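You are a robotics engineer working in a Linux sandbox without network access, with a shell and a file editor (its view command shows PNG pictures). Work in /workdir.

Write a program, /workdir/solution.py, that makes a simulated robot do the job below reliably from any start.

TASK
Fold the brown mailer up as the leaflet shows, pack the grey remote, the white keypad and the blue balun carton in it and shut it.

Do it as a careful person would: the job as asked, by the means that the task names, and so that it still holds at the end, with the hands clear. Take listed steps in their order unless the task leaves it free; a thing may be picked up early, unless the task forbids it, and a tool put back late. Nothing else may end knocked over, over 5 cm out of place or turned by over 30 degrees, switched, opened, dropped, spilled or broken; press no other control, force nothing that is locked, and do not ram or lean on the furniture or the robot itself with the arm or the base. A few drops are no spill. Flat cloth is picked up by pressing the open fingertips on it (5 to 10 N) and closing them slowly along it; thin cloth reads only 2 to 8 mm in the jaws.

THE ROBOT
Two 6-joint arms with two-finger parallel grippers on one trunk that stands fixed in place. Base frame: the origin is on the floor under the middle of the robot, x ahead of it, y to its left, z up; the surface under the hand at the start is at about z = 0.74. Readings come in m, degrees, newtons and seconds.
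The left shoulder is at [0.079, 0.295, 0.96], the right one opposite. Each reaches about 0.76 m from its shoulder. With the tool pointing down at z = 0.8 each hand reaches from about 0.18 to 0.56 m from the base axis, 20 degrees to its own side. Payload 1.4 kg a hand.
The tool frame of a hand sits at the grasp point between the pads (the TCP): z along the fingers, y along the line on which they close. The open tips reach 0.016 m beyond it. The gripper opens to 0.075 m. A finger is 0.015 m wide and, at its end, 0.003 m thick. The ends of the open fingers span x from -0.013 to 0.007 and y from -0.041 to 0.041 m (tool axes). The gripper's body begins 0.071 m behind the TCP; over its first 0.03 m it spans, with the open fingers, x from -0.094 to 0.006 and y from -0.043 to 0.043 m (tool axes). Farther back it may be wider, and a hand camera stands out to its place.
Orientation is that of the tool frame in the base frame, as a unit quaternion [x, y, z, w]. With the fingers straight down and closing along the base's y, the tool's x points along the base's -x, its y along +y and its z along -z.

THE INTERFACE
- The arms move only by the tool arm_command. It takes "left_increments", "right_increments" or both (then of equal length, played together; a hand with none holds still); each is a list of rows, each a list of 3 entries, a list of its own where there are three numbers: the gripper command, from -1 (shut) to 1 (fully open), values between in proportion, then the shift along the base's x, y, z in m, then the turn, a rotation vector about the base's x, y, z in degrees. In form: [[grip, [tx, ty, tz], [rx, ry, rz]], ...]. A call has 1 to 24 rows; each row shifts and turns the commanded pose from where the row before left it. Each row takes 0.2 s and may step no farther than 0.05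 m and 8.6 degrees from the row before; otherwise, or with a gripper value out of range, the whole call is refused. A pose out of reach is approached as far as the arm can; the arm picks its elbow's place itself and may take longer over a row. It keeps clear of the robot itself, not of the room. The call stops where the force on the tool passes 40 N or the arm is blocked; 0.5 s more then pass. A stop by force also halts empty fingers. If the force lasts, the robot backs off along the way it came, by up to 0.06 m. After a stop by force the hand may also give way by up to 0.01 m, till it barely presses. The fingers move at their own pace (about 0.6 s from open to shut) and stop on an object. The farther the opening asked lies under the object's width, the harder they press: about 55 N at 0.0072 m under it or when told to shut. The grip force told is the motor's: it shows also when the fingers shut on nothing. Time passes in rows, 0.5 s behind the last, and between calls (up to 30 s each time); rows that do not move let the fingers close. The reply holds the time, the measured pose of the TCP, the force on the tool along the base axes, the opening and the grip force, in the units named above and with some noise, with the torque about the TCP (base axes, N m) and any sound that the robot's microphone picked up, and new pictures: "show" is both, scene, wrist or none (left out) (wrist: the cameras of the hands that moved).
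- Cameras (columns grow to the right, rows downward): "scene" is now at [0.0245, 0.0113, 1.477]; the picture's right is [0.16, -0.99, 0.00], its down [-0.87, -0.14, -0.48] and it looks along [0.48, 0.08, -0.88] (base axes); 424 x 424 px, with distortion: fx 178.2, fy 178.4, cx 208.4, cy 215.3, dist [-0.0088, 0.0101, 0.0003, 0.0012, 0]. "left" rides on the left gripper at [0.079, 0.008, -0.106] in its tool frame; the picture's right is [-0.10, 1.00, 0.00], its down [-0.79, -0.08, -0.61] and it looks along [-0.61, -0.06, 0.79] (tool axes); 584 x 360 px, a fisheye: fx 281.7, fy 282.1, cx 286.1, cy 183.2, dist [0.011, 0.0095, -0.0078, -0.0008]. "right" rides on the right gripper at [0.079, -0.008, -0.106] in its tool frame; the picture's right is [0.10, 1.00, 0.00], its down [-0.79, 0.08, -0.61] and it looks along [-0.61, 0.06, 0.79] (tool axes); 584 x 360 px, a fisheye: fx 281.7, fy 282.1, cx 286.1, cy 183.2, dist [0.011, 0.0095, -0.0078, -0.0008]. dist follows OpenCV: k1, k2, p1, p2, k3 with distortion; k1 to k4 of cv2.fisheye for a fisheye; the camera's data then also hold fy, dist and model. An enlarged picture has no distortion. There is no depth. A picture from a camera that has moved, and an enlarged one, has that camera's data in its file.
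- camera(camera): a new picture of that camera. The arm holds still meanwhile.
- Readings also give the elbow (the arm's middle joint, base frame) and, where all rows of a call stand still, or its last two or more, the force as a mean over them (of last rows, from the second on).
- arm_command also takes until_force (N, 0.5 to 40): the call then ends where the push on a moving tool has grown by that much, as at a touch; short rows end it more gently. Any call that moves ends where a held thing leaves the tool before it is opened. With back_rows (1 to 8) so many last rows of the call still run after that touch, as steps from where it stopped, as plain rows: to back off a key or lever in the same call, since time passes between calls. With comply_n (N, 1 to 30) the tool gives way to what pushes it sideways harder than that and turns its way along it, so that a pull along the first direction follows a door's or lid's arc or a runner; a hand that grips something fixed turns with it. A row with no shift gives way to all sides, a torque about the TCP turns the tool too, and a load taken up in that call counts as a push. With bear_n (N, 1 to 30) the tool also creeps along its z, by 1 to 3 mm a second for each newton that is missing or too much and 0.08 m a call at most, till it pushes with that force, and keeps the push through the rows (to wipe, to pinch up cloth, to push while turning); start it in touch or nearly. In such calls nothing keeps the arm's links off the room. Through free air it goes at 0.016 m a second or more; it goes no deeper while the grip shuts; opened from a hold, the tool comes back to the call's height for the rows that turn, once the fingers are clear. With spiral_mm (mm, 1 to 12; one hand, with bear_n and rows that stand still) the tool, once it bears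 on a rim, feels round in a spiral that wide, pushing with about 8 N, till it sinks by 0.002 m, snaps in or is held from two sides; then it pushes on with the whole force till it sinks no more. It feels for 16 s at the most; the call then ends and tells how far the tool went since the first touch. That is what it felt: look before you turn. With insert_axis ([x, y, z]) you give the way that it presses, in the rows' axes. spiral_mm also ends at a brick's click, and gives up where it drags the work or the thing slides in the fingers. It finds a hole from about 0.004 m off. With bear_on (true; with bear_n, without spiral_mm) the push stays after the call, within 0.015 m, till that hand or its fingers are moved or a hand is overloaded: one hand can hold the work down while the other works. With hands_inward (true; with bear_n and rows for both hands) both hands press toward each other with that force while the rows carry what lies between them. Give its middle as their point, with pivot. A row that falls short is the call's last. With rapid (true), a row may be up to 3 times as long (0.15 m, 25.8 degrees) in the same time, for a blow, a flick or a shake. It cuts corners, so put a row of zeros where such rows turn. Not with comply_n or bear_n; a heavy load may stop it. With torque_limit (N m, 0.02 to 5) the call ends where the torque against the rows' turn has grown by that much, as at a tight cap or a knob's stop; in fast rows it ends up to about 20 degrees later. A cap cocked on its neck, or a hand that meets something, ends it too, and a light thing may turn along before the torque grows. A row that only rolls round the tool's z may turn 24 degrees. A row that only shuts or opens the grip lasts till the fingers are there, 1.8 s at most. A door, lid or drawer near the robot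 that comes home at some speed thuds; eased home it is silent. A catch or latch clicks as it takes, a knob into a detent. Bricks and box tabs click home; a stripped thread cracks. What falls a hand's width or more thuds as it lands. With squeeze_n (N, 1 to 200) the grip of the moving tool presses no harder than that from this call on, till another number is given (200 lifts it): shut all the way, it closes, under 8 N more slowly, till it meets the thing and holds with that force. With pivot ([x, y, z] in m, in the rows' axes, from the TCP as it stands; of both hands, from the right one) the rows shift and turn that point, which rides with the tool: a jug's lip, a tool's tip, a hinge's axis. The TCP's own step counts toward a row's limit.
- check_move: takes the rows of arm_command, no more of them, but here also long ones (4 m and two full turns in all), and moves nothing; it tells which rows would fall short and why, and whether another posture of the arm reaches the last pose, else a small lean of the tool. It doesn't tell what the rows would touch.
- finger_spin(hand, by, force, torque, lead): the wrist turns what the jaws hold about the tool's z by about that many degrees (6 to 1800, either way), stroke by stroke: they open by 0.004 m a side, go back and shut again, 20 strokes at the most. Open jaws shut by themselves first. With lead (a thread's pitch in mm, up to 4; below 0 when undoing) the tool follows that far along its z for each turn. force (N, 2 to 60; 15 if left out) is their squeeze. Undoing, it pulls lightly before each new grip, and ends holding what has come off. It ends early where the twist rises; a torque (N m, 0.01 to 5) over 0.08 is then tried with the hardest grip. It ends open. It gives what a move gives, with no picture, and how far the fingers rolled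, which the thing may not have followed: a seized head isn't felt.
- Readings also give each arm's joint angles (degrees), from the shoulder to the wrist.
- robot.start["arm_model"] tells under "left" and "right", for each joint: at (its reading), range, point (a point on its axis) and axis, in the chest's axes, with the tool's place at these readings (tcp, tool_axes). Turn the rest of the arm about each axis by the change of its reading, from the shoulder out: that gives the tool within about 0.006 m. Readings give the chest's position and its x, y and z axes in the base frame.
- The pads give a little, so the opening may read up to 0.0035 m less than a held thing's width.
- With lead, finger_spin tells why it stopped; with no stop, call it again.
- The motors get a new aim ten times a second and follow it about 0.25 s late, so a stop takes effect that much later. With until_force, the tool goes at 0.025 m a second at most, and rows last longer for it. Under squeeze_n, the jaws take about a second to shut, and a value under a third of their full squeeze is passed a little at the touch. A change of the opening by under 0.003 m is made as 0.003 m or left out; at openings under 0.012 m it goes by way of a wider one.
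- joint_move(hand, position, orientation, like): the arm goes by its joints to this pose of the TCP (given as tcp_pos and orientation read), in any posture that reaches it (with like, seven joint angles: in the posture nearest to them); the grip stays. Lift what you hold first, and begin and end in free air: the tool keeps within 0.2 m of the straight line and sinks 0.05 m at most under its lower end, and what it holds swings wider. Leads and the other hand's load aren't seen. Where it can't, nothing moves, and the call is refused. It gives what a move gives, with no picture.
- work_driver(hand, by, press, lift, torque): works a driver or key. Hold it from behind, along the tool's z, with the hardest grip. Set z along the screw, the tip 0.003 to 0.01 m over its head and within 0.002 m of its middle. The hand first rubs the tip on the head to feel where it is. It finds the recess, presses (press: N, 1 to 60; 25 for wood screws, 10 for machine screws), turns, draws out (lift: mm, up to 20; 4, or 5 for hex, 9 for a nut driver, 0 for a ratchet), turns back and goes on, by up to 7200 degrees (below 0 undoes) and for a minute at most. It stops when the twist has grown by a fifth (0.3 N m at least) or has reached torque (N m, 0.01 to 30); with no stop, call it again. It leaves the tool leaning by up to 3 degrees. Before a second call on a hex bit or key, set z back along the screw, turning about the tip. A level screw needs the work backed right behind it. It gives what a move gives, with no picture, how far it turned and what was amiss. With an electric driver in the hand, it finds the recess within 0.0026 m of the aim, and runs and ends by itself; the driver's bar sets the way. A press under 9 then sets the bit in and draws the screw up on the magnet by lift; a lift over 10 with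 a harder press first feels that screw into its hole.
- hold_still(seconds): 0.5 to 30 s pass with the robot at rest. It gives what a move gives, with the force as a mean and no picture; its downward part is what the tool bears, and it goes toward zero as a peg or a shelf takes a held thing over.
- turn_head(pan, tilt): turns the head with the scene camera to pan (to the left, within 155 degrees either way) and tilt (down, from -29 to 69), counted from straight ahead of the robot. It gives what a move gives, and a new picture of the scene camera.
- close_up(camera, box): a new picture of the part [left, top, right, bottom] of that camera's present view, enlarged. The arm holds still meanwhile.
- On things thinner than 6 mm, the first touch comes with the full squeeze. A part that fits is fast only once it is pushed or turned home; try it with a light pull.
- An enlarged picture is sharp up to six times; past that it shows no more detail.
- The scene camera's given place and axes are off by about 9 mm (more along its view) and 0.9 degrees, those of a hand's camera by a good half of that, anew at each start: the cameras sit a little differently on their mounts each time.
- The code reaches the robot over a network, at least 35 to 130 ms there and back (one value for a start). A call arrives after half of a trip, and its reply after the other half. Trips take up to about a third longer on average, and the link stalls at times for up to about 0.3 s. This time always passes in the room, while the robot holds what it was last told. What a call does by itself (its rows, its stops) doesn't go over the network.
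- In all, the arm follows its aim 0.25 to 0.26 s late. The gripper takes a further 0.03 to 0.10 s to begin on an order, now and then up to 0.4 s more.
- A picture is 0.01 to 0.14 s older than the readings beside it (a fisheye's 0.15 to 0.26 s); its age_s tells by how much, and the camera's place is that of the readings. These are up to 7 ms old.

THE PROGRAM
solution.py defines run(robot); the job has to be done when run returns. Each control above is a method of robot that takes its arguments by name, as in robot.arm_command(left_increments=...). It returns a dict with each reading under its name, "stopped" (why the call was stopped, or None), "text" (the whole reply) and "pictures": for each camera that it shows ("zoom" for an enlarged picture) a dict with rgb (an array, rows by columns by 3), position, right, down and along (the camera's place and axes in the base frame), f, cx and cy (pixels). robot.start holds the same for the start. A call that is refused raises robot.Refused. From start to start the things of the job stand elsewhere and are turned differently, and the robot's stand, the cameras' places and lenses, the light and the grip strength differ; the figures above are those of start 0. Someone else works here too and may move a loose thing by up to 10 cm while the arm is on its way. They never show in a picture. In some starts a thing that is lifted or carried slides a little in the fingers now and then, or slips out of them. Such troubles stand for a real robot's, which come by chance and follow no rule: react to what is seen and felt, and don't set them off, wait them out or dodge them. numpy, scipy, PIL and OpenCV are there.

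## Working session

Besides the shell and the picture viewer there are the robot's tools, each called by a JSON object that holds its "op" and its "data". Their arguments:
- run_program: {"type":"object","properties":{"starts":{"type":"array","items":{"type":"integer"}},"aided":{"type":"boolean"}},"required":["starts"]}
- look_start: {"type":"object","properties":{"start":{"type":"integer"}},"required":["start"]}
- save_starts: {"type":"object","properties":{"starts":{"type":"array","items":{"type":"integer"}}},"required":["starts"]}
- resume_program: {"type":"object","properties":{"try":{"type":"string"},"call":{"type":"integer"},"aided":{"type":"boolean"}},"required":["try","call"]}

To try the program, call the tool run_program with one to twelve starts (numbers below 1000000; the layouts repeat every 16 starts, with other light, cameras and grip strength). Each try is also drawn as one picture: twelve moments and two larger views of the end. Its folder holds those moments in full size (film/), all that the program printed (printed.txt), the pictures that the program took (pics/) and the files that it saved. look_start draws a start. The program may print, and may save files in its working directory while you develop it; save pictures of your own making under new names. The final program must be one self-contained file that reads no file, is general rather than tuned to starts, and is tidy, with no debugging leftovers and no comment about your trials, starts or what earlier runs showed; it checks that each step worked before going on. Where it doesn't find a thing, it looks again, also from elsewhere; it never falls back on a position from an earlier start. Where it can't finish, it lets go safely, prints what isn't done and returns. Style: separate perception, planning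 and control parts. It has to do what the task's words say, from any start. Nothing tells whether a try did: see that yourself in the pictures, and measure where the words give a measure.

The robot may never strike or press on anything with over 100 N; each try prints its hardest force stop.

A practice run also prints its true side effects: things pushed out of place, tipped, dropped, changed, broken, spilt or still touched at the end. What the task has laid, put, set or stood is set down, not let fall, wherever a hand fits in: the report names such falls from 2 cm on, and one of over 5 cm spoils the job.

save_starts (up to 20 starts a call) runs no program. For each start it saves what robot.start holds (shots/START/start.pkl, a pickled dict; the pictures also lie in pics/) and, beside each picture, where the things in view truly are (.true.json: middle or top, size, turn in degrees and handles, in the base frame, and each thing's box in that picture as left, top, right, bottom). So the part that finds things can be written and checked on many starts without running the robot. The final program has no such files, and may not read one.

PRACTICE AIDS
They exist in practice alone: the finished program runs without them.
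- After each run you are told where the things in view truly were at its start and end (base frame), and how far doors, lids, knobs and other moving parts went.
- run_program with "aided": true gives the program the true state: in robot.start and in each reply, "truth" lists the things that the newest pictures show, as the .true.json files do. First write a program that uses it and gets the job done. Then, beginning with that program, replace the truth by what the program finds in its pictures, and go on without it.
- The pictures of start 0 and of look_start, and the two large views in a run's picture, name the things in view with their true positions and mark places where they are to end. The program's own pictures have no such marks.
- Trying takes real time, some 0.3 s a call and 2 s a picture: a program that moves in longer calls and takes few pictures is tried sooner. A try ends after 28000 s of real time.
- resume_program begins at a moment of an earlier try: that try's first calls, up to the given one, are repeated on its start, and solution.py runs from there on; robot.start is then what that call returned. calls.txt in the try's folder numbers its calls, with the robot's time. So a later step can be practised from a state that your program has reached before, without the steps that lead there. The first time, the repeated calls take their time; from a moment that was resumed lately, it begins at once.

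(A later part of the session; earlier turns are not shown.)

{"op": "run_program", "data": {"starts": [161,167,164,172,175,173], "aided": true}}

```text
start 161: the program ran to its end; ended at 1072 s after 589 calls; force stops 0; side effects: none; picture: runs/124_start161/film.png
truly, at the start (base frame, m): brown mailer middle [0.361, -0.109, 0.741], turned -80.0 degrees; grey remote middle [0.474, 0.228, 0.748], turned -175.0 degrees; brown mailer inside top [0.365, -0.108, 0.743], turned -80.0 degrees; white keypad middle [0.28, -0.478, 0.748], turned -37.0 degrees; blue balun carton middle [0.466, -0.414, 0.748], turned 144.0 degrees; brown mailer left front ear middle [0.254, -0.006, 0.741], turned to -0.0 degrees (shut 90.0, open 0.0); brown mailer left outer wall middle [0.339, 0.021, 0.741], turned to -0.0 degrees (shut 90.0, open 0.0); brown mailer left wall top middle [0.333, 0.057, 0.741], turned to 0.0 degrees (shut 90.0, open 0.0); brown mailer left inner wall middle [0.327, 0.093, 0.741], turned to 0.0 degrees (shut 90.0, open 0.0); brown mailer front wall middle [0.273, -0.124, 0.741], turned to 0.0 degrees (shut 90.0, open 0.0); brown mailer left back ear middle [0.429, 0.024, 0.741], turned to 0.0 degrees (shut 90.0, open 0.0); brown mailer right front ear middle [0.294, -0.242, 0.741], turned to -0.0 degrees (shut 90.0, open 0.0); brown mailer back wall middle [0.45, -0.094, 0.741], turned to -0.0 degrees (shut 90.0, open 0.0); brown mailer right wall top middle [0.39, -0.276, 0.741], turned to 0.0 degrees (shut 90.0, open 0.0); brown mailer right inner wall middle [0.396, -0.311, 0.741], turned to 0.0 degrees (shut 90.0, open 0.0); brown mailer right outer wall middle [0.384, -0.239, 0.741], turned to -0.0 degrees (shut 90.0, open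 0.0)
truly, at the end (base frame, m): brown mailer middle [0.397, -0.014, 0.741], turned -108.0 degrees; brown mailer right wall top middle [0.368, -0.105, 0.809], turned to 88.1 degrees (shut 90.0, open 0.0); brown mailer right outer wall middle [0.367, -0.108, 0.775], turned to 89.6 degrees (shut 90.0, open 0.0); brown mailer right inner wall middle [0.37, -0.101, 0.776], turned to 91.3 degrees (shut 90.0, open 0.0); brown mailer right front ear middle [0.338, -0.095, 0.774], turned to 89.5 degrees (shut 90.0, open 0.0); brown mailer right lid wing middle [0.372, -0.097, 0.781], turned to 90.7 degrees (shut 90.0, open 0.0); brown mailer left front ear middle [0.396, 0.086, 0.774], turned to 89.5 degrees (shut 90.0, open 0.0); brown mailer left wall top middle [0.426, 0.076, 0.809], turned to 88.9 degrees (shut 90.0, open 0.0); brown mailer left outer wall middle [0.427, 0.08, 0.775], turned to 89.6 degrees (shut 90.0, open 0.0); brown mailer left inner wall middle [0.425, 0.073, 0.776], turned to 90.5 degrees (shut 90.0, open 0.0); brown mailer left lid wing middle [0.425, 0.068, 0.781], turned to 90.2 degrees (shut 90.0, open 0.0); brown mailer lid middle [0.398, -0.014, 0.806], turned to 91.5 degrees (shut 90.0, open 0.0); brown mailer front wall middle [0.343, 0.003, 0.775], turned to 89.4 degrees (shut 90.0, open 0.0); brown mailer tuck flap middle [0.346, 0.002, 0.774], turned to 88.1 degrees (shut 90.0, open 0.0); brown mailer back wall middle [0.451, -0.031, 0.775], turned to 90.9 degrees (shut 90.0, open 0.0); leaflet middle [0.703, -0.463, 0.873], turned -88.0 degrees
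truly, parts that move: brown mailer left front ear turns from 90 (shut) to 0 (open) degrees: -0 at the start, -0.5 to 151.6 on the way, 89.5 at the end; brown mailer left outer wall turns from 90 (shut) to 0 (open) degrees: -0 at the start, -0 to 90.4 on the way, 89.6 at the end; brown mailer left wall top turns from 90 (shut) to 0 (open) degrees: 0 at the start, 0 to 93.5 on the way, 88.9 at the end; brown mailer left inner wall turns from 90 (shut) to 0 (open) degrees: 0 at the start, 0 to 110.6 on the way, 90.5 at the end; brown mailer front wall turns from 90 (shut) to 0 (open) degrees: 0 at the start, 0 to 131.2 on the way, 89.4 at the end; brown mailer left back ear turns from 90 (shut) to 0 (open) degrees: 0 at the start, -16.4 to 145.5 on the way, 89.5 at the end; brown mailer right front ear turns from 90 (shut) to 0 (open) degrees: -0 at the start, -0.5 to 152 on the way, 89.5 at the end; brown mailer back wall turns from 90 (shut) to 0 (open) degrees: -0 at the start, -0 to 92.4 on the way, 90.9 at the end
DONE

start 167: the program ran to its end; ended at 1114 s after 618 calls; force stops 0; side effects: none; picture: runs/124_start167/film.png
truly, at the start (base frame, m): brown mailer middle [0.397, -0.035, 0.741], turned -78.0 degrees; grey remote middle [0.336, 0.267, 0.748], turned 94.0 degrees; brown mailer inside top [0.401, -0.035, 0.743], turned -78.0 degrees; white keypad middle [0.355, -0.294, 0.748], turned -115.0 degrees; blue balun carton middle [0.345, -0.478, 0.748], turned -129.0 degrees; brown mailer left front ear middle [0.285, 0.063, 0.741], turned to -0.0 degrees (shut 90.0, open 0.0); brown mailer front wall middle [0.309, -0.054, 0.741], turned to 0.0 degrees (shut 90.0, open 0.0); brown mailer right front ear middle [0.335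, -0.172, 0.741], turned to -0.0 degrees (shut 90.0, open 0.0); brown mailer left outer wall middle [0.369, 0.094, 0.741], turned to -0.0 degrees (shut 90.0, open 0.0); brown mailer left wall top middle [0.361, 0.13, 0.741], turned to 0.0 degrees (shut 90.0, open 0.0); brown mailer right inner wall middle [0.44, -0.236, 0.741], turned to 0.0 degrees (shut 90.0, open 0.0); brown mailer right wall top middle [0.432, -0.201, 0.741], turned to 0.0 degrees (shut 90.0, open 0.0); brown mailer left inner wall middle [0.354, 0.165, 0.741], turned to 0.0 degrees (shut 90.0, open 0.0); brown mailer right outer wall middle [0.425, -0.164, 0.741], turned to -0.0 degrees (shut 90.0, open 0.0); brown mailer left back ear middle [0.458, 0.101, 0.741], turned to 0.0 degrees (shut 90.0, open 0.0); brown mailer back wall middle [0.485, -0.016, 0.741], turned to -0.0 degrees (shut 90.0, open 0.0)
truly, at the end (base frame, m): brown mailer middle [0.39, -0.011, 0.741], turned -103.0 degrees; brown mailer right wall top middle [0.368, -0.104, 0.809], turned to 90.1 degrees (shut 90.0, open 0.0); brown mailer right outer wall middle [0.367, -0.107, 0.775], turned to 89.6 degrees (shut 90.0, open 0.0); brown mailer right front ear middle [0.337, -0.096, 0.774], turned to 89.5 degrees (shut 90.0, open 0.0); brown mailer right inner wall middle [0.369, -0.1, 0.776], turned to 89.3 degrees (shut 90.0, open 0.0); brown mailer right lid wing middle [0.372, -0.094, 0.781], turned to 94.9 degrees (shut 90.0, open 0.0); brown mailer left wall top middle [0.412, 0.082, 0.809], turned to 88.9 degrees (shut 90.0, open 0.0); brown mailer left front ear middle [0.381, 0.089, 0.774], turned to 89.5 degrees (shut 90.0, open 0.0); brown mailer left outer wall middle [0.413, 0.085, 0.775], turned to 89.6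 degrees (shut 90.0, open 0.0); brown mailer left inner wall middle [0.411, 0.078, 0.776], turned to 90.5 degrees (shut 90.0, open 0.0); brown mailer left lid wing middle [0.411, 0.073, 0.781], turned to 91.3 degrees (shut 90.0, open 0.0); brown mailer lid middle [0.39, -0.011, 0.806], turned to 91.4 degrees (shut 90.0, open 0.0); brown mailer tuck flap middle [0.338, 0.002, 0.774], turned to 88.2 degrees (shut 90.0, open 0.0); brown mailer front wall middle [0.335, 0.002, 0.775], turned to 89.4 degrees (shut 90.0, open 0.0); brown mailer back wall middle [0.444, -0.024, 0.775], turned to 91.0 degrees (shut 90.0, open 0.0); leaflet middle [0.714, -0.39, 0.873], turned -84.0 degrees
truly, parts that move: brown mailer left front ear turns from 90 (shut) to 0 (open) degrees: -0 at the start, -0.3 to 156.6 on the way, 89.5 at the end; brown mailer front wall turns from 90 (shut) to 0 (open) degrees: 0 at the start, 0 to 133.2 on the way, 89.4 at the end; brown mailer right front ear turns from 90 (shut) to 0 (open) degrees: -0 at the start, -0.3 to 153.4 on the way, 89.5 at the end; brown mailer left outer wall turns from 90 (shut) to 0 (open) degrees: -0 at the start, -0 to 90.5 on the way, 89.6 at the end; brown mailer left wall top turns from 90 (shut) to 0 (open) degrees: 0 at the start, -0.7 to 97.2 on the way, 88.9 at the end; brown mailer right inner wall turns from 90 (shut) to 0 (open) degrees: 0 at the start, 0 to 106.8 on the way, 89.3 at the end; brown mailer right wall top turns from 90 (shut) to 0 (open) degrees: 0 at the start, -0.8 to 99.5 on the way, 90.1 at the end; brown mailer left inner wall turns from 90 (shut) to 0 (open) degrees: 0 at the start, 0 to 102.1 on the way, 90.5 at the end
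DONE

start 164: the program ran to its end; ended at 1263 s after 706 calls; force stops 0; side effects: none; picture: runs/124_start164/film.png
truly, at the start (base frame, m): brown mailer middle [0.292, 0.028, 0.741], turned -104.0 degrees; grey remote middle [0.452, 0.37, 0.748], turned 15.0 degrees; brown mailer inside top [0.296, 0.027, 0.743], turned -104.0 degrees; white keypad middle [0.344, -0.412, 0.748], turned -164.0 degrees; blue balun carton middle [0.361, -0.259, 0.748], turned -52.0 degrees; brown mailer right back ear middle [0.348, -0.111, 0.741], turned to 0.0 degrees (shut 90.0, open 0.0); brown mailer left outer wall middle [0.324, 0.156, 0.741], turned to -0.0 degrees (shut 90.0, open 0.0); brown mailer back wall middle [0.379, 0.005, 0.741], turned to -0.0 degrees (shut 90.0, open 0.0); brown mailer right lid wing middle [0.437, -0.125, 0.741], turned to 0.0 degrees (shut 90.0, open 0.0); brown mailer left back ear middle [0.407, 0.122, 0.741], turned to 0.0 degrees (shut 90.0, open 0.0); brown mailer right wall top middle [0.25, -0.136, 0.741], turned to 0.0 degrees (shut 90.0, open 0.0); brown mailer left wall top middle [0.333, 0.191, 0.741], turned to 0.0 degrees (shut 90.0, open 0.0); brown mailer right inner wall middle [0.241, -0.171, 0.741], turned to 0.0 degrees (shut 90.0, open 0.0); brown mailer front wall middle [0.205, 0.049, 0.741], turned to 0.0 degrees (shut 90.0, open 0.0); brown mailer right outer wall middle [0.259, -0.1, 0.741], turned to -0.0 degrees (shut 90.0, open 0.0); brown mailer left front ear middle [0.235, 0.166, 0.741], turned to -0.0 degrees (shut 90.0, open 0.0)
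truly, at the end (base frame, m): brown mailer middle [0.396, -0.013, 0.741], turned -104.0 degrees; brown mailer right wall top middle [0.373, -0.106, 0.809], turned to 90.1 degrees (shut 90.0, open 0.0); brown mailer right outer wall middle [0.372, -0.109, 0.775], turned to 89.6 degrees (shut 90.0, open 0.0); brown mailer right front ear middle [0.342, -0.098, 0.774], turned to 89.5 degrees (shut 90.0, open 0.0); brown mailer right inner wall middle [0.374, -0.102, 0.776], turned to 89.3 degrees (shut 90.0, open 0.0); brown mailer right lid wing middle [0.377, -0.097, 0.782], turned to 93.8 degrees (shut 90.0, open 0.0); brown mailer left front ear middle [0.388, 0.086, 0.774], turned to 89.5 degrees (shut 90.0, open 0.0); brown mailer left wall top middle [0.419, 0.079, 0.809], turned to 88.2 degrees (shut 90.0, open 0.0); brown mailer left outer wall middle [0.42, 0.082, 0.775], turned to 89.6 degrees (shut 90.0, open 0.0); brown mailer left inner wall middle [0.418, 0.075, 0.776], turned to 91.2 degrees (shut 90.0, open 0.0); brown mailer left lid wing middle [0.418, 0.07, 0.782], turned to 90.9 degrees (shut 90.0, open 0.0); brown mailer lid middle [0.396, -0.014, 0.806], turned to 91.2 degrees (shut 90.0, open 0.0); emitter middle [0.388, -0.63, 0.763], turned -90.0 degrees; ribbed block middle [0.388, -0.63, 0.748], turned -90.0 degrees; brown mailer front wall middle [0.341, 0.0, 0.775], turned to 89.4 degrees (shut 90.0, open 0.0); brown mailer tuck flap middle [0.344, -0.001, 0.774], turned to 88.4 degrees (shut 90.0, open 0.0)
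truly, parts that move: brown mailer right back ear turns from 90 (shut) to 0 (open) degrees: 0 at the start, -11.6 to 142.9 on the way, 89.5 at the end; brown mailer left outer wall turns from 90 (shut) to 0 (open) degrees: -0 at the start, -0 to 90.5 on the way, 89.6 at the end; brown mailer back wall turns from 90 (shut) to 0 (open) degrees: -0 at the start, -0 to 92.4 on the way, 90.9 at the end; brown mailer right lid wing turns from 90 (shut) to 0 (open) degrees: 0 at the start, 0 to 159.7 on the way, 93.8 at the end; brown mailer left back ear turns from 90 (shut) to 0 (open) degrees: 0 at the start, -11.6 to 144.8 on the way, 89.5 at the end; brown mailer right wall top turns from 90 (shut) to 0 (open) degrees: 0 at the start, -0.9 to 99.5 on the way, 90.1 at the end; brown mailer left wall top turns from 90 (shut) to 0 (open) degrees: 0 at the start, -0.1 to 89.6 on the way, 88.2 at the end; brown mailer right inner wall turns from 90 (shut) to 0 (open) degrees: 0 at the start, -0.2 to 109.3 on the way, 89.3 at the end
DONE

start 172: the program ran to its end; ended at 437 s after 283 calls; force stops 0; side effects: none; picture: runs/124_start172/film.png
truly, at the start (base frame, m): brown mailer middle [0.489, -0.12, 0.741], turned 29.0 degrees; grey remote middle [0.414, 0.235, 0.748], turned -96.0 degrees; brown mailer inside top [0.487, -0.116, 0.743], turned 29.0 degrees; white keypad middle [0.508, -0.35, 0.748], turned -72.0 degrees; blue balun carton middle [0.38, -0.364, 0.748], turned 105.0 degrees; brown mailer left inner wall middle [0.31, -0.22, 0.741], turned to 0.0 degrees (shut 90.0, open 0.0); brown mailer left wall top middle [0.342, -0.203, 0.741], turned to -0.0 degrees (shut 90.0, open 0.0); brown mailer left lid wing middle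 [0.304, -0.019, 0.741], turned to 0.0 degrees (shut 90.0, open 0.0); brown mailer left outer wall middle [0.374, -0.185, 0.741], turned to -0.0 degrees (shut 90.0, open 0.0); brown mailer left front ear middle [0.428, -0.256, 0.741], turned to -0.0 degrees (shut 90.0, open 0.0); brown mailer tuck flap middle [0.36, 0.109, 0.741], turned to -0.0 degrees (shut 90.0, open 0.0); brown mailer left back ear middle [0.341, -0.101, 0.741], turned to 0.0 degrees (shut 90.0, open 0.0); brown mailer lid middle [0.401, 0.036, 0.741], turned to -0.0 degrees (shut 90.0, open 0.0); brown mailer back wall middle [0.445, -0.041, 0.741], turned to -0.0 degrees (shut 90.0, open 0.0); brown mailer front wall middle [0.533, -0.198, 0.741], turned to 0.0 degrees (shut 90.0, open 0.0); brown mailer right lid wing middle [0.499, 0.09, 0.741], turned to 0.0 degrees (shut 90.0, open 0.0)
truly, at the end (base frame, m): brown mailer middle [0.439, 0.021, 0.759], turned -59.0 degrees; grey remote middle [0.399, -0.459, 0.748], turned -70.0 degrees; brown mailer inside top [0.443, 0.023, 0.759], turned -59.0 degrees; white keypad middle [0.508, -0.35, 0.748], turned -72.0 degrees; blue balun carton middle [0.38, -0.364, 0.748], turned 105.0 degrees; brown mailer left inner wall middle [0.335, 0.197, 0.759], turned to -0.0 degrees (shut 90.0, open 0.0); brown mailer left wall top middle [0.353, 0.166, 0.759], turned to -0.0 degrees (shut 90.0, open 0.0); brown mailer left front ear middle [0.332, 0.097, 0.808], turned to -0.5 degrees (shut 90.0, open 0.0); brown mailer left outer wall middle [0.372, 0.134, 0.759], turned to 0.0 degrees (shut 90.0, open 0.0); brown mailer right front ear middle [0.455, -0.11, 0.808], turned to -0.5 degrees (shut 90.0, open 0.0); brown mailer left back ear middle [0.452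, 0.168, 0.742], turned to 0.1 degrees (shut 90.0, open 0.0); brown mailer left lid wing middle [0.533, 0.206, 0.742], turned to 0.2 degrees (shut 90.0, open 0.0); brown mailer right inner wall middle [0.543, -0.156, 0.759], turned to -0.0 degrees (shut 90.0, open 0.0); brown mailer right wall top middle [0.525, -0.125, 0.759], turned to -0.0 degrees (shut 90.0, open 0.0); brown mailer front wall middle [0.394, -0.006, 0.809], turned to 74.2 degrees (shut 90.0, open 0.0); brown mailer right outer wall middle [0.506, -0.093, 0.759], turned to 0.0 degrees (shut 90.0, open 0.0)
truly, parts that move: brown mailer left inner wall turns from 90 (shut) to 0 (open) degrees: 0 at the start, 0 to 0 on the way, -0 at the end; brown mailer left wall top turns from 90 (shut) to 0 (open) degrees: -0 at the start, -0 to -0 on the way, -0 at the end; brown mailer left lid wing turns from 90 (shut) to 0 (open) degrees: 0 at the start, -0.1 to 0.2 on the way, 0.2 at the end; brown mailer left outer wall turns from 90 (shut) to 0 (open) degrees: -0 at the start, -0.4 to 3.1 on the way, 0 at the end; brown mailer left front ear turns from 90 (shut) to 0 (open) degrees: -0 at the start, -0.6 to 0.3 on the way, -0.5 at the end; brown mailer tuck flap turns from 90 (shut) to 0 (open) degrees: -0 at the start, -0 to 0.4 on the way, 0.3 at the end; brown mailer left back ear turns from 90 (shut) to 0 (open) degrees: 0 at the start, -0.1 to 0.1 on the way, 0.1 at the end; brown mailer lid turns from 90 (shut) to 0 (open) degrees: -0 at the start, -0.4 to 0.3 on the way, -0 at the end
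UNFINISHED the back folded

start 175: the program ran to its end; ended at 1247 s after 683 calls; force stops 0; side effects: none; picture: runs/124_start175/film.png
truly, at the start (base frame, m): brown mailer middle [0.391, -0.139, 0.741], turned -63.0 degrees; grey remote middle [0.368, 0.186, 0.748], turned 131.0 degrees; brown mailer inside top [0.395, -0.137, 0.743], turned -63.0 degrees; white keypad middle [0.377, -0.414, 0.748], turned 75.0 degrees; blue balun carton middle [0.575, -0.298, 0.748], turned -132.0 degrees; brown mailer left wall top middle [0.313, 0.011, 0.742], turned to 0.0 degrees (shut 90.0, open 0.0); brown mailer left front ear middle [0.257, -0.073, 0.742], turned to -0.0 degrees (shut 90.0, open 0.0); brown mailer left outer wall middle [0.33, -0.022, 0.742], turned to 0.0 degrees (shut 90.0, open 0.0); brown mailer right front ear middle [0.368, -0.286, 0.742], turned to -0.0 degrees (shut 90.0, open 0.0); brown mailer left inner wall middle [0.297, 0.043, 0.742], turned to 0.0 degrees (shut 90.0, open 0.0); brown mailer right wall top middle [0.469, -0.289, 0.742], turned to 0.0 degrees (shut 90.0, open 0.0); brown mailer right outer wall middle [0.452, -0.256, 0.742], turned to 0.0 degrees (shut 90.0, open 0.0); brown mailer right inner wall middle [0.486, -0.321, 0.742], turned to 0.0 degrees (shut 90.0, open 0.0); brown mailer left back ear middle [0.415, 0.008, 0.741], turned to 0.0 degrees (shut 90.0, open 0.0); brown mailer front wall middle [0.312, -0.18, 0.742], turned to 0.0 degrees (shut 90.0, open 0.0); brown mailer back wall middle [0.471, -0.098, 0.741], turned to 0.0 degrees (shut 90.0, open 0.0)
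truly, at the end (base frame, m): brown mailer middle [0.383, -0.008, 0.741], turned -104.0 degrees; brown mailer right wall top middle [0.36, -0.1, 0.809], turned to 88.8 degrees (shut 90.0, open 0.0); brown mailer right outer wall middle [0.36, -0.103, 0.775], turned to 89.6 degrees (shut 90.0, open 0.0); brown mailer right front ear middle [0.33, -0.092, 0.774], turned to 89.5 degrees (shut 90.0, open 0.0); brown mailer right lid wing middle [0.363, -0.093, 0.782], turned to 89.2 degrees (shut 90.0, open 0.0); brown mailer right inner wall middle [0.361, -0.096, 0.776], turned to 90.6 degrees (shut 90.0, open 0.0); brown mailer left front ear middle [0.376, 0.092, 0.774], turned to 89.5 degrees (shut 90.0, open 0.0); brown mailer left wall top middle [0.406, 0.085, 0.809], turned to 90.0 degrees (shut 90.0, open 0.0); brown mailer left outer wall middle [0.407, 0.088, 0.775], turned to 89.6 degrees (shut 90.0, open 0.0); brown mailer left inner wall middle [0.406, 0.081, 0.776], turned to 89.4 degrees (shut 90.0, open 0.0); brown mailer left lid wing middle [0.405, 0.076, 0.782], turned to 90.9 degrees (shut 90.0, open 0.0); brown mailer lid middle [0.384, -0.008, 0.807], turned to 90.5 degrees (shut 90.0, open 0.0); brown mailer tuck flap middle [0.331, 0.005, 0.776], turned to 89.1 degrees (shut 90.0, open 0.0); brown mailer front wall middle [0.328, 0.006, 0.775], turned to 89.4 degrees (shut 90.0, open 0.0); brown mailer back wall middle [0.438, -0.021, 0.775], turned to 90.9 degrees (shut 90.0, open 0.0)
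truly, parts that move: brown mailer left wall top turns from 90 (shut) to 0 (open) degrees: 0 at the start, 0 to 94.8 on the way, 90 at the end; brown mailer left front ear turns from 90 (shut) to 0 (open) degrees: -0 at the start, -1 to 150.2 on the way, 89.5 at the end; brown mailer left outer wall turns from 90 (shut) to 0 (open) degrees: 0 at the start, 0 to 90.4 on the way, 89.6 at the end; brown mailer right front ear turns from 90 (shut) to 0 (open) degrees: -0 at the start, -1 to 150.3 on the way, 89.5 at the end; brown mailer left inner wall turns from 90 (shut) to 0 (open) degrees: 0 at the start, -0.1 to 106.1 on the way, 89.4 at the end; brown mailer right wall top turns from 90 (shut) to 0 (open) degrees: 0 at the start, -0.9 to 99.5 on the way, 88.8 at the end; brown mailer right outer wall turns from 90 (shut) to 0 (open) degrees: 0 at the start, 0 to 90.4 on the way, 89.6 at the end; brown mailer right inner wall turns from 90 (shut) to 0 (open) degrees: 0 at the start, 0 to 101.1 on the way, 90.6 at the end
DONE

start 173: the program ran to its end; ended at 1099 s after 594 calls; force stops 0; side effects: none; picture: runs/124_start173/film.png
truly, at the start (base frame, m): brown mailer middle [0.365, 0.071, 0.741], turned -107.0 degrees; grey remote middle [0.529, 0.445, 0.748], turned 85.0 degrees; brown mailer inside top [0.369, 0.069, 0.743], turned -107.0 degrees; white keypad middle [0.533, -0.254, 0.748], turned -65.0 degrees; blue balun carton middle [0.399, -0.394, 0.748], turned 171.0 degrees; brown mailer right wall top middle [0.314, -0.09, 0.741], turned to 0.0 degrees (shut 90.0, open 0.0); brown mailer right inner wall middle [0.303, -0.125, 0.741], turned to 0.0 degrees (shut 90.0, open 0.0); brown mailer right outer wall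 middle [0.325, -0.055, 0.741], turned to -0.0 degrees (shut 90.0, open 0.0); brown mailer left outer wall middle [0.404, 0.197, 0.741], turned to -0.0 degrees (shut 90.0, open 0.0); brown mailer left front ear middle [0.316, 0.212, 0.741], turned to -0.0 degrees (shut 90.0, open 0.0); brown mailer left wall top middle [0.415, 0.232, 0.741], turned to 0.0 degrees (shut 90.0, open 0.0); brown mailer front wall middle [0.279, 0.098, 0.741], turned to 0.0 degrees (shut 90.0, open 0.0); brown mailer right back ear middle [0.413, -0.07, 0.741], turned to 0.0 degrees (shut 90.0, open 0.0); brown mailer right front ear middle [0.244, -0.017, 0.741], turned to -0.0 degrees (shut 90.0, open 0.0); brown mailer left back ear middle [0.485, 0.159, 0.741], turned to 0.0 degrees (shut 90.0, open 0.0); brown mailer left inner wall middle [0.426, 0.266, 0.741], turned to 0.0 degrees (shut 90.0, open 0.0)
truly, at the end (base frame, m): brown mailer middle [0.374, -0.016, 0.741], turned -106.0 degrees; brown mailer right wall top middle [0.348, -0.108, 0.809], turned to 89.7 degrees (shut 90.0, open 0.0); brown mailer right outer wall middle [0.347, -0.111, 0.775], turned to 89.6 degrees (shut 90.0, open 0.0); brown mailer right inner wall middle [0.349, -0.104, 0.776], turned to 89.7 degrees (shut 90.0, open 0.0); brown mailer right front ear middle [0.317, -0.099, 0.774], turned to 89.5 degrees (shut 90.0, open 0.0); brown mailer right lid wing middle [0.352, -0.098, 0.782], turned to 94.7 degrees (shut 90.0, open 0.0); brown mailer left front ear middle [0.37, 0.084, 0.774], turned to 89.5 degrees (shut 90.0, open 0.0); brown mailer left wall top middle [0.4, 0.075, 0.809], turned to 89.7 degrees (shut 90.0, open 0.0); brown mailer left outer wall middle [0.401, 0.078, 0.775], turned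 to 89.6 degrees (shut 90.0, open 0.0); brown mailer left inner wall middle [0.399, 0.072, 0.776], turned to 89.6 degrees (shut 90.0, open 0.0); brown mailer left lid wing middle [0.399, 0.067, 0.782], turned to 89.1 degrees (shut 90.0, open 0.0); emitter middle [0.438, -0.58, 0.763], turned -90.0 degrees; ribbed block middle [0.438, -0.58, 0.748], turned -90.0 degrees; brown mailer lid middle [0.374, -0.016, 0.807], turned to 90.7 degrees (shut 90.0, open 0.0); brown mailer back wall middle [0.428, -0.032, 0.775], turned to 90.9 degrees (shut 90.0, open 0.0); brown mailer tuck flap middle [0.322, -0.001, 0.775], turned to 88.9 degrees (shut 90.0, open 0.0)
truly, parts that move: brown mailer right wall top turns from 90 (shut) to 0 (open) degrees: 0 at the start, -0.9 to 99.6 on the way, 89.7 at the end; brown mailer right inner wall turns from 90 (shut) to 0 (open) degrees: 0 at the start, 0 to 102.9 on the way, 89.7 at the end; brown mailer right outer wall turns from 90 (shut) to 0 (open) degrees: -0 at the start, -0 to 90.4 on the way, 89.6 at the end; brown mailer left outer wall turns from 90 (shut) to 0 (open) degrees: -0 at the start, -0 to 90.4 on the way, 89.6 at the end; brown mailer left front ear turns from 90 (shut) to 0 (open) degrees: -0 at the start, -0.8 to 152.2 on the way, 89.5 at the end; brown mailer left wall top turns from 90 (shut) to 0 (open) degrees: 0 at the start, -0.4 to 99 on the way, 89.7 at the end; brown mailer front wall turns from 90 (shut) to 0 (open) degrees: 0 at the start, 0 to 133.3 on the way, 89.4 at the end; brown mailer right back ear turns from 90 (shut) to 0 (open) degrees: 0 at the start, -17.1 to 148.5 on the way, 89.5 at the end
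DONE
```

```bash
cd /workdir; python3 dev/s.py 124; python3 dev/lf.py 124 | cut -c1-200; grep -h "leant" runs/124*/log.txt
```

```text
124_start161 [blank in middle #80: slide*3] [keypad packed #417: miss1] [left wing folded #494: fold_wing*2 e5] => DONE #589 t1072 cpu83
124_start164 [blank in middle #83: slide*4] [front folded #139: press*4 peel*3 fold_front*2 !the front folded: the front edge slipped off the finger e5] [keypad packed #494: miss1] [balun carton packed #523: take*2] => DONE #706 t1262 cpu89
124_start167 [keypad stow #55: miss1] [blank in middle #110: slide*2] [keypad packed #442: miss1] [lid shut #588: e6] => DONE #618 t1114 cpu82
124_start172 [remote stow #55: take*2 put_down*2] [blank in middle #107: slide*6] [back folded #232: press*3 withdraw*3 !the back folded: the mailer does not look as it should !the back folded: the mailer does not look as it should !the back folded: the mailer does not look as it should !the back folded: the mailer does not look as it should q0.34 e21] => UNFINISHED the back folded
124_start173 [blank in middle #55: slide*3] [remote packed #356: take*2] [keypad packed #413: take*2 miss2] => DONE #594 t1099 cpu81
124_start175 [blank in middle #125: slide*3] [front folded #168: press*5 reach_under_front*2 fold_front*2 !the front folded: the mailer does not look as it should q0.49 e11] [keypad packed #502: take*2 !the jaws did not shut across the keypad miss2] [lid shut #658: e5] => DONE #683 t1247 cpu94
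124_start161 [(-21, -6, 94, 537), (-21, -6, 95, 535), (-21, -6, 95, 538)] []
124_start164 [(-16, -6, 106, 647), (-16, -6, 107, 648), (-15, -6, 108, 651)] []
124_start167 [(-18, -6, 46, 211), (-18, -6, 46, 212), (-17, -6, 58, 210)] []
124_start172 [(114, -6, 178, 108), (115, -6, 155, 114), (115, -6, 157, 110)] []
124_start173 [(21, -6, 120, 76), (29, -6, 101, 75), (42, -6, 87, 431)] []
124_start175 [(-17, -6, 86, 56), (-16, -6, 63, 59), (-15, -6, 64, 58)] []
```

```bash
cd /workdir && sed -n '/-- the front folded/,$p' runs/124_start172/log.txt | cut -c1-150 | head -40; echo; sed -n '/-- the front folded/,/-- the right back ear/p' runs/124_start175/log.txt | cut -c1-150; echo; sed -n '/-- the front folded/,/-- the back folded/p' runs/124_start164/log.txt | cut -c1-150
```

```text
-- the front folded #186
> press -1 back panel #186-194 t275 
  look #195  (438,14,-60) q0.95 err 1,0,-0.8 
> peel 4 15 #195-205 t296 True
> reach_under_front #205-215 t319 
> press -1 floor, clear of the front #215-224 t330 
  look #225  (438,16,-57) q0.86 err 0,-0,-0.4 front=5/20 back=19/18
> fold_front 0 #225-228 t348 
  look #230  (444,17,-54) q0.94 err 0,1,-0.7 front=74/75 back=16/17
-- the back folded #232
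> pinch_wall -1 #232-239 t368 
> shift_mailer -1 (434,10,-61) #239-240 t369 
  look #241  (438,10,-60) q0.92 err 0,-0,-0.2 back=19/17
  look #245  (449,17,-61) q0.54 err -1,13,-1.2 tilt16 front=71/75 back=0/16?
  look #246 FAR (455,21,-61) q0.57 err -1,19,-1.2 tilt16 front=94/75 back=-0/16?
PRINT Setback, the back folded: the mailer does not look as it should
  look #247  (448,16,-61) q0.65 err -0,11,-1.2 tilt16 front=89/75 back=-12/16?
> press 1 floor, clear of the lid #247-253 t390 
  look #254  (439,11,-60) q0.38 err -0,1,-0.5 front=89/74 back=-12/16
  look #255 FAR (440,11,-60) q0.36 err 0,2,-0.5 front=89/74 back=-12/16
PRINT Setback, the back folded: the mailer does not look as it should
> withdraw #255-257 t396 
  look #258  (453,13,-60) q0.67 err 5,14,-0.5 tilt17 front=89/74 back=-14/17?
> press 1 floor, clear of the lid #258-265 t410 
  look #266  (439,11,-60) q0.38 err -0,2,-0.6 front=89/74 back=-14/17
  look #267 FAR (439,12,-60) q0.34 err -1,3,-0.6 front=89/74 back=-14/17
PRINT Setback, the back folded: the mailer does not look as it should
> withdraw #267-269 t416 
  look #270  (448,17,-61) q0.64 err -1,13,-1.4 tilt18 front=89/74 back=-12/18?
> press 1 floor, clear of the lid #270-277 t430 
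  look #278  (438,12,-61) q0.36 err -1,1,-1.0 front=89/74 back=-12/17
  look #279 FAR (439,12,-60) q0.37 err -1,2,-0.5 front=89/74 back=-12/17
PRINT Setback, the back folded: the mailer does not look as it should
> withdraw #279-281 t436 
  look #282  (447,17,-61) q0.61 err -0,11,-1.4 tilt18 front=89/74 back=-11/18?
  look #283 FAR (455,22,-61) q0.65 err -0,21,-1.6 tilt18 front=89/74 back=-18/18?
UNFINISHED the back folded

-- the front folded #168
> press -1 back panel #168-174 t238 
  look #175  (443,15,-62) q0.96 err 1,1,-0.1 
> peel 4 15 #175-186 t261 True
> reach_under_front #186-193 t281 
> press -1 floor, clear of the front #193-202 t294 
  look #203  (453,15,-57) q0.57 err 2,4,0.8 tilt6 front=5/31 back=24/17
  look #204 FAR (460,8,-57) q0.49 err 11,6,2.4 tilt4 front=5/40 back=21/17
PRINT Setback, the front folded: the mailer does not look as it should
> withdraw #204-208 t305 
  look #209  (449,17,-59) q0.71 err 1,-1,-0.2 tilt17 front=53/18 back=4/17?
> press -1 floor, clear of the front #209-216 t318 
> reach_round_front 53 #216-221 t328 
> fold_front 53 #221-224 t344 
  look #226  (449,17,-59) q0.93 err 0,-0,-0.2 front=19/18 back=20/17
> press -1 back panel #226-234 t361 
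> reach_under_front #234-241 t384 
> press -1 floor, clear of the front #241-249 t395 
  look #250  (448,21,-59) q0.82 err 1,-1,-0.3 front=5/24 back=20/17
> fold_front 19 #250-253 t412 
  look #255  (453,22,-57) q0.95 err 1,1,-0.2 front=75/75 back=18/17
-- the back folded #257
> press 1 floor, clear of the lid #257-263 t434 
  look #264  (452,24,-57) q0.96 err 0,-0,-0.3 back=19/17
> raise_back #264-273 t460 
  look #275  (455,24,-59) q0.92 err 0,0,-0.7 back=49/46
-- the back folded #275
> press 1 side flap #275-283 t477 
  look #284  (454,24,-59) q0.92 err 1,1,-0.9 back=48/46
> fold_back #284-292 t503 
  look #294  (451,21,-58) q0.98 err 1,-0,-0.7 front=75/75 back=83/84
-- the right back ear folded #296

-- the front folded #139
> press -1 back panel #139-147 t207 
  look #148  (442,15,-62) q0.96 err -1,-0,-0.3 
> peel 4 15 #148-158 t225 False
  look #159  (444,14,-62) q0.95 err -1,1,0.3 tilt3 
> peel 4 18 #159-169 t241 False
  look #170  (452,16,-60) q0.75 err -1,5,0.1 tilt10 back=0/10
> peel 6 14 #170-180 t256 False
PRINT Setback, the front folded: the front edge slipped off the finger
> withdraw #180-183 t264 
  look #184  (445,14,-60) q0.77 err -2,-1,0.3 tilt12 front=28/1 back=3/12?
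> press -1 floor, clear of the front #184-191 t277 
> reach_round_front 28 #191-196 t286 
> fold_front 28 #196-199 t303 
  look #201  (446,14,-60) q0.91 err -1,-1,0.3 front=3/1 back=13/12
> press -1 back panel #201-210 t321 
> reach_under_front #210-219 t346 
> press -1 floor, clear of the front #219-228 t358 
  look #229  (443,21,-59) q0.90 err -2,-1,-0.4 front=5/22 back=17/17
> fold_front 3 #229-232 t376 
  look #234  (449,21,-57) q0.92 err -1,1,-0.4 front=75/75 back=15/16
-- the back folded #236
```

```bash
cd /workdir; wc -l src/*.py; cat src/c4_tracker.py
```

```text
   239 src/a_geom.py
    89 src/b_model.py
   194 src/c1_vision.py
    55 src/c2_calibration.py
   156 src/c3_table.py
    96 src/c4_tracker.py
   153 src/c5_eyes.py
   108 src/d1_routes.py
   179 src/d2_table_moves.py
   178 src/d3_fold_poses.py
   131 src/e_control.py
   435 src/f_hands.py
   354 src/g_job.py
  2367 total


# ---------------------------------------------------------------------------
# Perception: the place and the folds of the mailer
# ---------------------------------------------------------------------------

FOLD_NAMES = PANEL_NAMES[1:]


class Tracker:
    """Fits the mailer to a picture: by colour against the table, and by the dark lines of its edges against itself."""

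    def __init__(self, view):
        self.view = view
        closed = cv2.morphologyEx(view.light, cv2.MORPH_CLOSE, cv2.getStructuringElement(cv2.MORPH_ELLIPSE, (9, 9)))
        slope = np.hypot(*np.gradient(view.light))
        lines = cv2.GaussianBlur(closed - view.light + 1.5 * slope, (0, 0), 1.0)
        self.lines = np.where(view.hidden, np.float32(np.nan), lines)

    def _colour_step(self, points, across, width):
        inside, outside = (sample(self.view.card_redness, self.view.pixels(points + k * width * across)) for k in (-1, 1))
        return ramp(inside - outside, 0.03, 0.09)

    def evidence(self, place, folds):
        """How far the picture bears out each visible piece of edge, from 0 to 1, and the weights of the pieces."""
        frames = panel_frames(place, folds)
        rim = Rim(frames, self.view.camera.p)
        points = rim.points(frames)
        line = np.max([sample(self.lines, self.view.pixels(points - k * rim.across)) for k in (0, 2)], 0)
        borne = np.where(rim.skyline, self._colour_step(points, rim.across, 3.5), ramp(line, 0.05, np.where(rim.cut, 0.3, 0.15)))
        return np.nan_to_num(borne), rim.length * np.isfinite(borne) * np.where(rim.skyline | rim.cut, 1, 0.5)

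    def score(self, place, folds):
        borne, weights = self.evidence(place, folds)
        return (borne - 0.45) @ weights

    def search(self, place, folds, stride, count):
        """The shift and turn on the table that lays the outline best on the picture."""
        frames = panel_frames(place, folds)
        rim = Rim(frames, self.view.camera.p)
        some = np.flatnonzero(rim.skyline)[::2]
        points, across = rim.points(frames)[some] - place.p, rim.across[some]
        steps = np.arange(-count, count + 1) * stride
        shifts = np.array([(x, y, 0) for x in steps for y in steps])
        fits = []
        for R in (turn_z(a / 3) for a in steps):
            borne = self._colour_step(points @ R.T + place.p + shifts[:, None], across @ R.T, 0.8 * stride)
            total = np.nansum(borne - 0.3, 1)
            fits.append((total.max(), Pose(R @ place.R, place.p + shifts[total.argmax()])))
        return max(fits, key=lambda fit: fit[0])[1]

    def scan(self, place, folds, name, low, high):
        """The angle of one fold that the picture bears out best; where it shows nothing, the present one."""
        angles = np.r_[folds[name], np.arange(low, high + 1, 4.0)]
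        return angles[np.argmax([self.score(place, {**folds, name: a}) - 0.02 * abs(a - folds[name]) for a in angles])]

    def refine(self, place, folds, reach):
        view, frames = self.view, panel_frames(place, folds)
        rim = Rim(frames, view.camera.p)
        pixels, normals = view.normals(rim.points(frames), rim.across)
        scale = view.focus[0] / norm(place.p - view.camera.p)
        offsets, strength = find_edges(view.card_redness, pixels, normals, reach * scale, 0.012)
        steps = np.arange(-reach - 1.5, reach - 1.4, 0.5) * scale
        profile = np.nan_to_num(sample(self.lines, pixels[:, None] + steps[:, None] * normals[:, None]))
        peak = profile.argmax(1)
        lined = (profile.max(1) > 0.12) & (peak > 0) & (peak < len(steps) - 1) & rim.cut
        weights = rim.length * np.where(rim.skyline, strength > 0, 0.6 * lined) / scale
        edges = pixels + np.where(rim.skyline, offsets, steps[peak] + 1.5 * scale)[:, None] * normals

        def unpack(x):
            return nudged(place, x[:6]), {name: folds[name] + change for name, change in zip(FOLD_NAMES, x[6:])}

        def residuals(x):
            return weights * rows_dot(view.pixels(rim.points(panel_frames(*unpack(x)))) - edges, normals)

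        level = np.r_[0, 0, TABLE_Z - place.p[2], turn_vector(place.R.T @ turn_z(place.yaw))[:2], np.zeros(1 + len(FOLD_NAMES))]
        spread = np.r_[5, 5, 0.1, 0.15, 0.15, 2, np.full(len(FOLD_NAMES), 1.5)]
        return unpack(solve(residuals, level, spread, soft=reach / 3, start=np.zeros(len(level)))[0])

    def fit(self, place, guesses, ranges, far=False):
        """Place, folds and the share of edges that the picture bears out, from the best of some guessed sets of folds.
        The folds named in ranges may lie anywhere in them. A fold can pass for a shift, so either is tried first."""
        def scanned(at, folds):
            for name, (low, high) in ranges.items():
                folds = {**folds, name: self.scan(at, folds, name, low, high)}
            return folds

        fits = []
        for guess in guesses + [scanned(place, guesses[0])] * bool(ranges and not far):
            at = self.search(place, guess, 8, 15) if far else place
            at, folds = self.search(at, guess, 4, 6), guess
            for reach in (7, 4):
                at, folds = self.refine(*self.refine(at, scanned(at, folds), reach), 3)
            borne, weights = self.evidence(at, folds)
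            fits.append((at, {**guess, **{name: folds[name] for name in ranges}}, borne @ weights / max(weights.sum(), 30)))
        return max(fits, key=lambda fit: fit[2])
```

```bash
cd /workdir; cat src/c5_eyes.py
```

```text
# ---------------------------------------------------------------------------
# Perception: what is known of the scene
# ---------------------------------------------------------------------------

WHOLE_TABLE = np.array([(300, 540, TABLE_Z), (300, -640, TABLE_Z), (800, 0, TABLE_Z)])


class Eyes:
    """Takes the pictures and keeps what they last showed of the mailer, the items and the table."""

    def __init__(self, robot, arms):
        self.robot, self.arms = robot, arms
        self.mounts = {s: arms.read_tool(s).inverse() @ given_camera(robot.start['pictures'][HAND_NAME[s]]) for s in SIDES}
        self.head, self.correction, self.calibrated = None, Pose(), False
        self.place, self.folds, self.set_folds = None, dict.fromkeys(FOLD_NAMES, 0.0), {}
        self.items, self.last_places, self.fallen = {}, {}, None
        self.plan, self.free, self.fence = None, None, np.empty((0, 3))

    def turn_head(self, pan=0, tilt=60):
        self.head = View(self.robot.turn_head(pan=pan, tilt=tilt)['pictures']['scene'])

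    def _balls(self, side, margin):
        return arm_balls(side, self.arms.tool(side), self.arms.gap(side)) + (0, 0, 0, margin)

    def scene_view(self, points, margin):
        """An enlarged picture of the head's camera that takes in these points and a margin round them."""
        camera, size = self.head.camera @ self.correction, self.head.light.shape[0]
        pixels = self.head.pixels(points, camera)
        half = np.ptp(pixels, axis=0).max() / 2 + margin * self.head.focus[0] / norm(points.mean(0) - camera.p)
        half = np.clip(half, size / 13, size / 2 - 1)
        middle = np.clip((pixels.min(0) + pixels.max(0)) / 2, half, size - 1 - half)
        picture = self.robot.close_up(camera='scene', box=[int(v) for v in (*(middle - half), *(middle + half))])['pictures']['zoom']
        return View(picture, given_camera(picture) @ self.correction, np.vstack([self._balls(s, 8) for s in SIDES]))

    def hand_view(self, side):
        self.arms.wait(1.0)
        picture = self.robot.camera(camera=HAND_NAME[side])['pictures'][HAND_NAME[side]]
        return View(picture, self.arms.tool(side) @ self.mounts[side], self._balls(side, -3)[:2 * len(FINGER_BALLS)])

    def find_blank(self):
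        place = find_blank(self.scene_view(WHOLE_TABLE, 0))
        if place is None:
            raise Setback('the flat mailer is not to be seen')
        self.place = place
        if not self.calibrated:
            view = self.scene_view(mailer_corners(place, self.folds), 40)
            self.place = Tracker(view).fit(place, [self.folds], {})[0]
            self._align_head(view)
        self.look()

    def _align_head(self, view):
        """Corrects the place of the head's camera by its view of the flat blank."""
        self.place = flat_pose(*self.place.p[:2], self.place.yaw)
        self.correction = self.correction @ view.camera.inverse() @ locate_camera(view, self.place)[0]

    def look(self, *outcomes, loose=None):
        """Fits the mailer to a new picture. Outcomes are folds that may have come about; loose ones have a range."""
        guesses = [{**self.folds, **outcome, **self.set_folds} for outcome in outcomes or [{}]]
        corners = np.vstack([mailer_corners(self.place, folds) for folds in guesses])
        swaying = 'lid' if 'back' in self.set_folds else 'back'
        if self.folds['back'] > 8 and guesses[0]['lid'] < 45:
            loose = {swaying: (guesses[0][swaying] - 12, guesses[0][swaying] + 12), **(loose or {})}
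        for far in (False, True):
            view = self.scene_view(corners, 150 if far else 40)
            place, folds, quality = Tracker(view).fit(self.place, guesses, loose or {}, far)
            if quality > 0.62:
                self.place, self.folds = flat_pose(*place.p[:2], place.yaw), {**folds, **self.set_folds}
                return view
        raise Setback('the mailer does not look as it should')

    def look_at_lid(self, side):
        """From above, a shut lid and a raised one have much the same outline; a hand's camera beside the mailer tells them apart."""
        outcomes = [{'lid': lid, 'tuck': tuck} for lid, tuck in ((72, 102), (90, 88), (72, 75), (55, 55), (36, 77))]
        before = self.folds
        self.look(*outcomes)
        self.folds, guesses = before, [{**before, **outcome} for outcome in outcomes]
        _, folds, quality = Tracker(self.hand_view(side)).fit(self.place, guesses, {'lid': (20, 93), 'tuck': (40, 116)})
        if quality < 0.6:
            raise Setback('the lid does not look as it should')
        self.folds = folds

    def settle_folds(self, folds):
        """Notes folds that are locked from now on."""
        self.set_folds.update(folds)
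        self.folds.update(folds)

    def calibrate(self, sightings):
        """Works out the errors of arms and cameras from the hands' views (side, read tool, view) of the flat blank."""
        for side in SIDES:
            self.mounts[side] = locate_mount([view for s, _, view in sightings if s == side], self.mounts[side])
        matched = []
        for side, tool, view in sightings:
            view.camera = self.arms.errors[side].true(tool) @ self.mounts[side]
            matched.append((side, tool, view, locate_camera(view, self.place)[1]))
        before, view = self.place, self.look()
        if norm(self.place.p - before.p) > 3 or abs(wrap(self.place.yaw - before.yaw)) > 1:
            raise Setback('the mailer was moved while the hands looked at it')
        errors, place, misfit = fit_arms(matched, self.mounts, self.place)
        if misfit > 1.0:
            raise Setback('the pictures of the hands do not agree')
        self.place, self.calibrated = place, True
        self._align_head(view)
        return errors

    def _note_item(self, item, place):
        """Keeps an item's place, unless there is none or it lies within the folded mailer."""
        local = place and self.place.inverse()(place.p[None])
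        if place is None or self.set_folds and (np.abs(local[0, :2]) < (HALF_WIDTH, HALF_DEPTH + 30)).all():
            return False
        on_blank = self.folds['front'] < 20 and on_card(local)
        self.items[item] = self.last_places[item] = flat_pose(*place.p[:2], place.yaw, TABLE_Z + CARD * on_blank)
        return True

    def note_fall(self, item, held):
        """Notes where an item was held when it slipped."""
        self.fallen, self.last_places[item] = item, flat_pose(*held.p[:2], held.yaw)

    def find_items(self, items):
        """Looks over the whole table for these items, and then closely at each. Gives the view of the table."""
        view = self.scene_view(WHOLE_TABLE, 0)
        for item in items:
            self.items.pop(item, None)
            for near, least in zip(rough_places(view, item), (0.62, 0.73, 0.73)):
                if self._note_item(item, find_item(self.scene_view(near[None], 150), item, near, least)):
                    break
        return view

    def survey(self):
        self.plan, self.free = free_table(self.find_items(ITEMS), self.items)
        self.fence = fence_points(self.plan, self.free)

    def front_edge(self):
        """How far ahead the table's top begins."""
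        return np.median(self.plan.xy[self.free.argmax(0), 0, 0][self.free.any(0)])

    def item_below(self, side, item, least=0.52):
        """Looks with a hand's camera for an item near where it was seen."""
        return self._note_item(item, find_item(self.hand_view(side), item, self.items[item].p, least))

    def item_in_sight(self, side, item):
        """Looks for an item all over the picture of a hand's camera."""
        view = self.hand_view(side)
        return any(self._note_item(item, find_item(view, item, near, least)) for near, least in zip(rough_places(view, item), (0.7, 0.75)))

    def look_inside(self):
        return contents(self.look(), self.place)

    def obstacles(self):
        points = [mailer_points(self.place, self.folds)] if self.place else []
        points += [place(footprint(item) + ITEM_HEIGHT * UP) for item, place in self.items.items()]
        return np.vstack(points + [self.fence])
```

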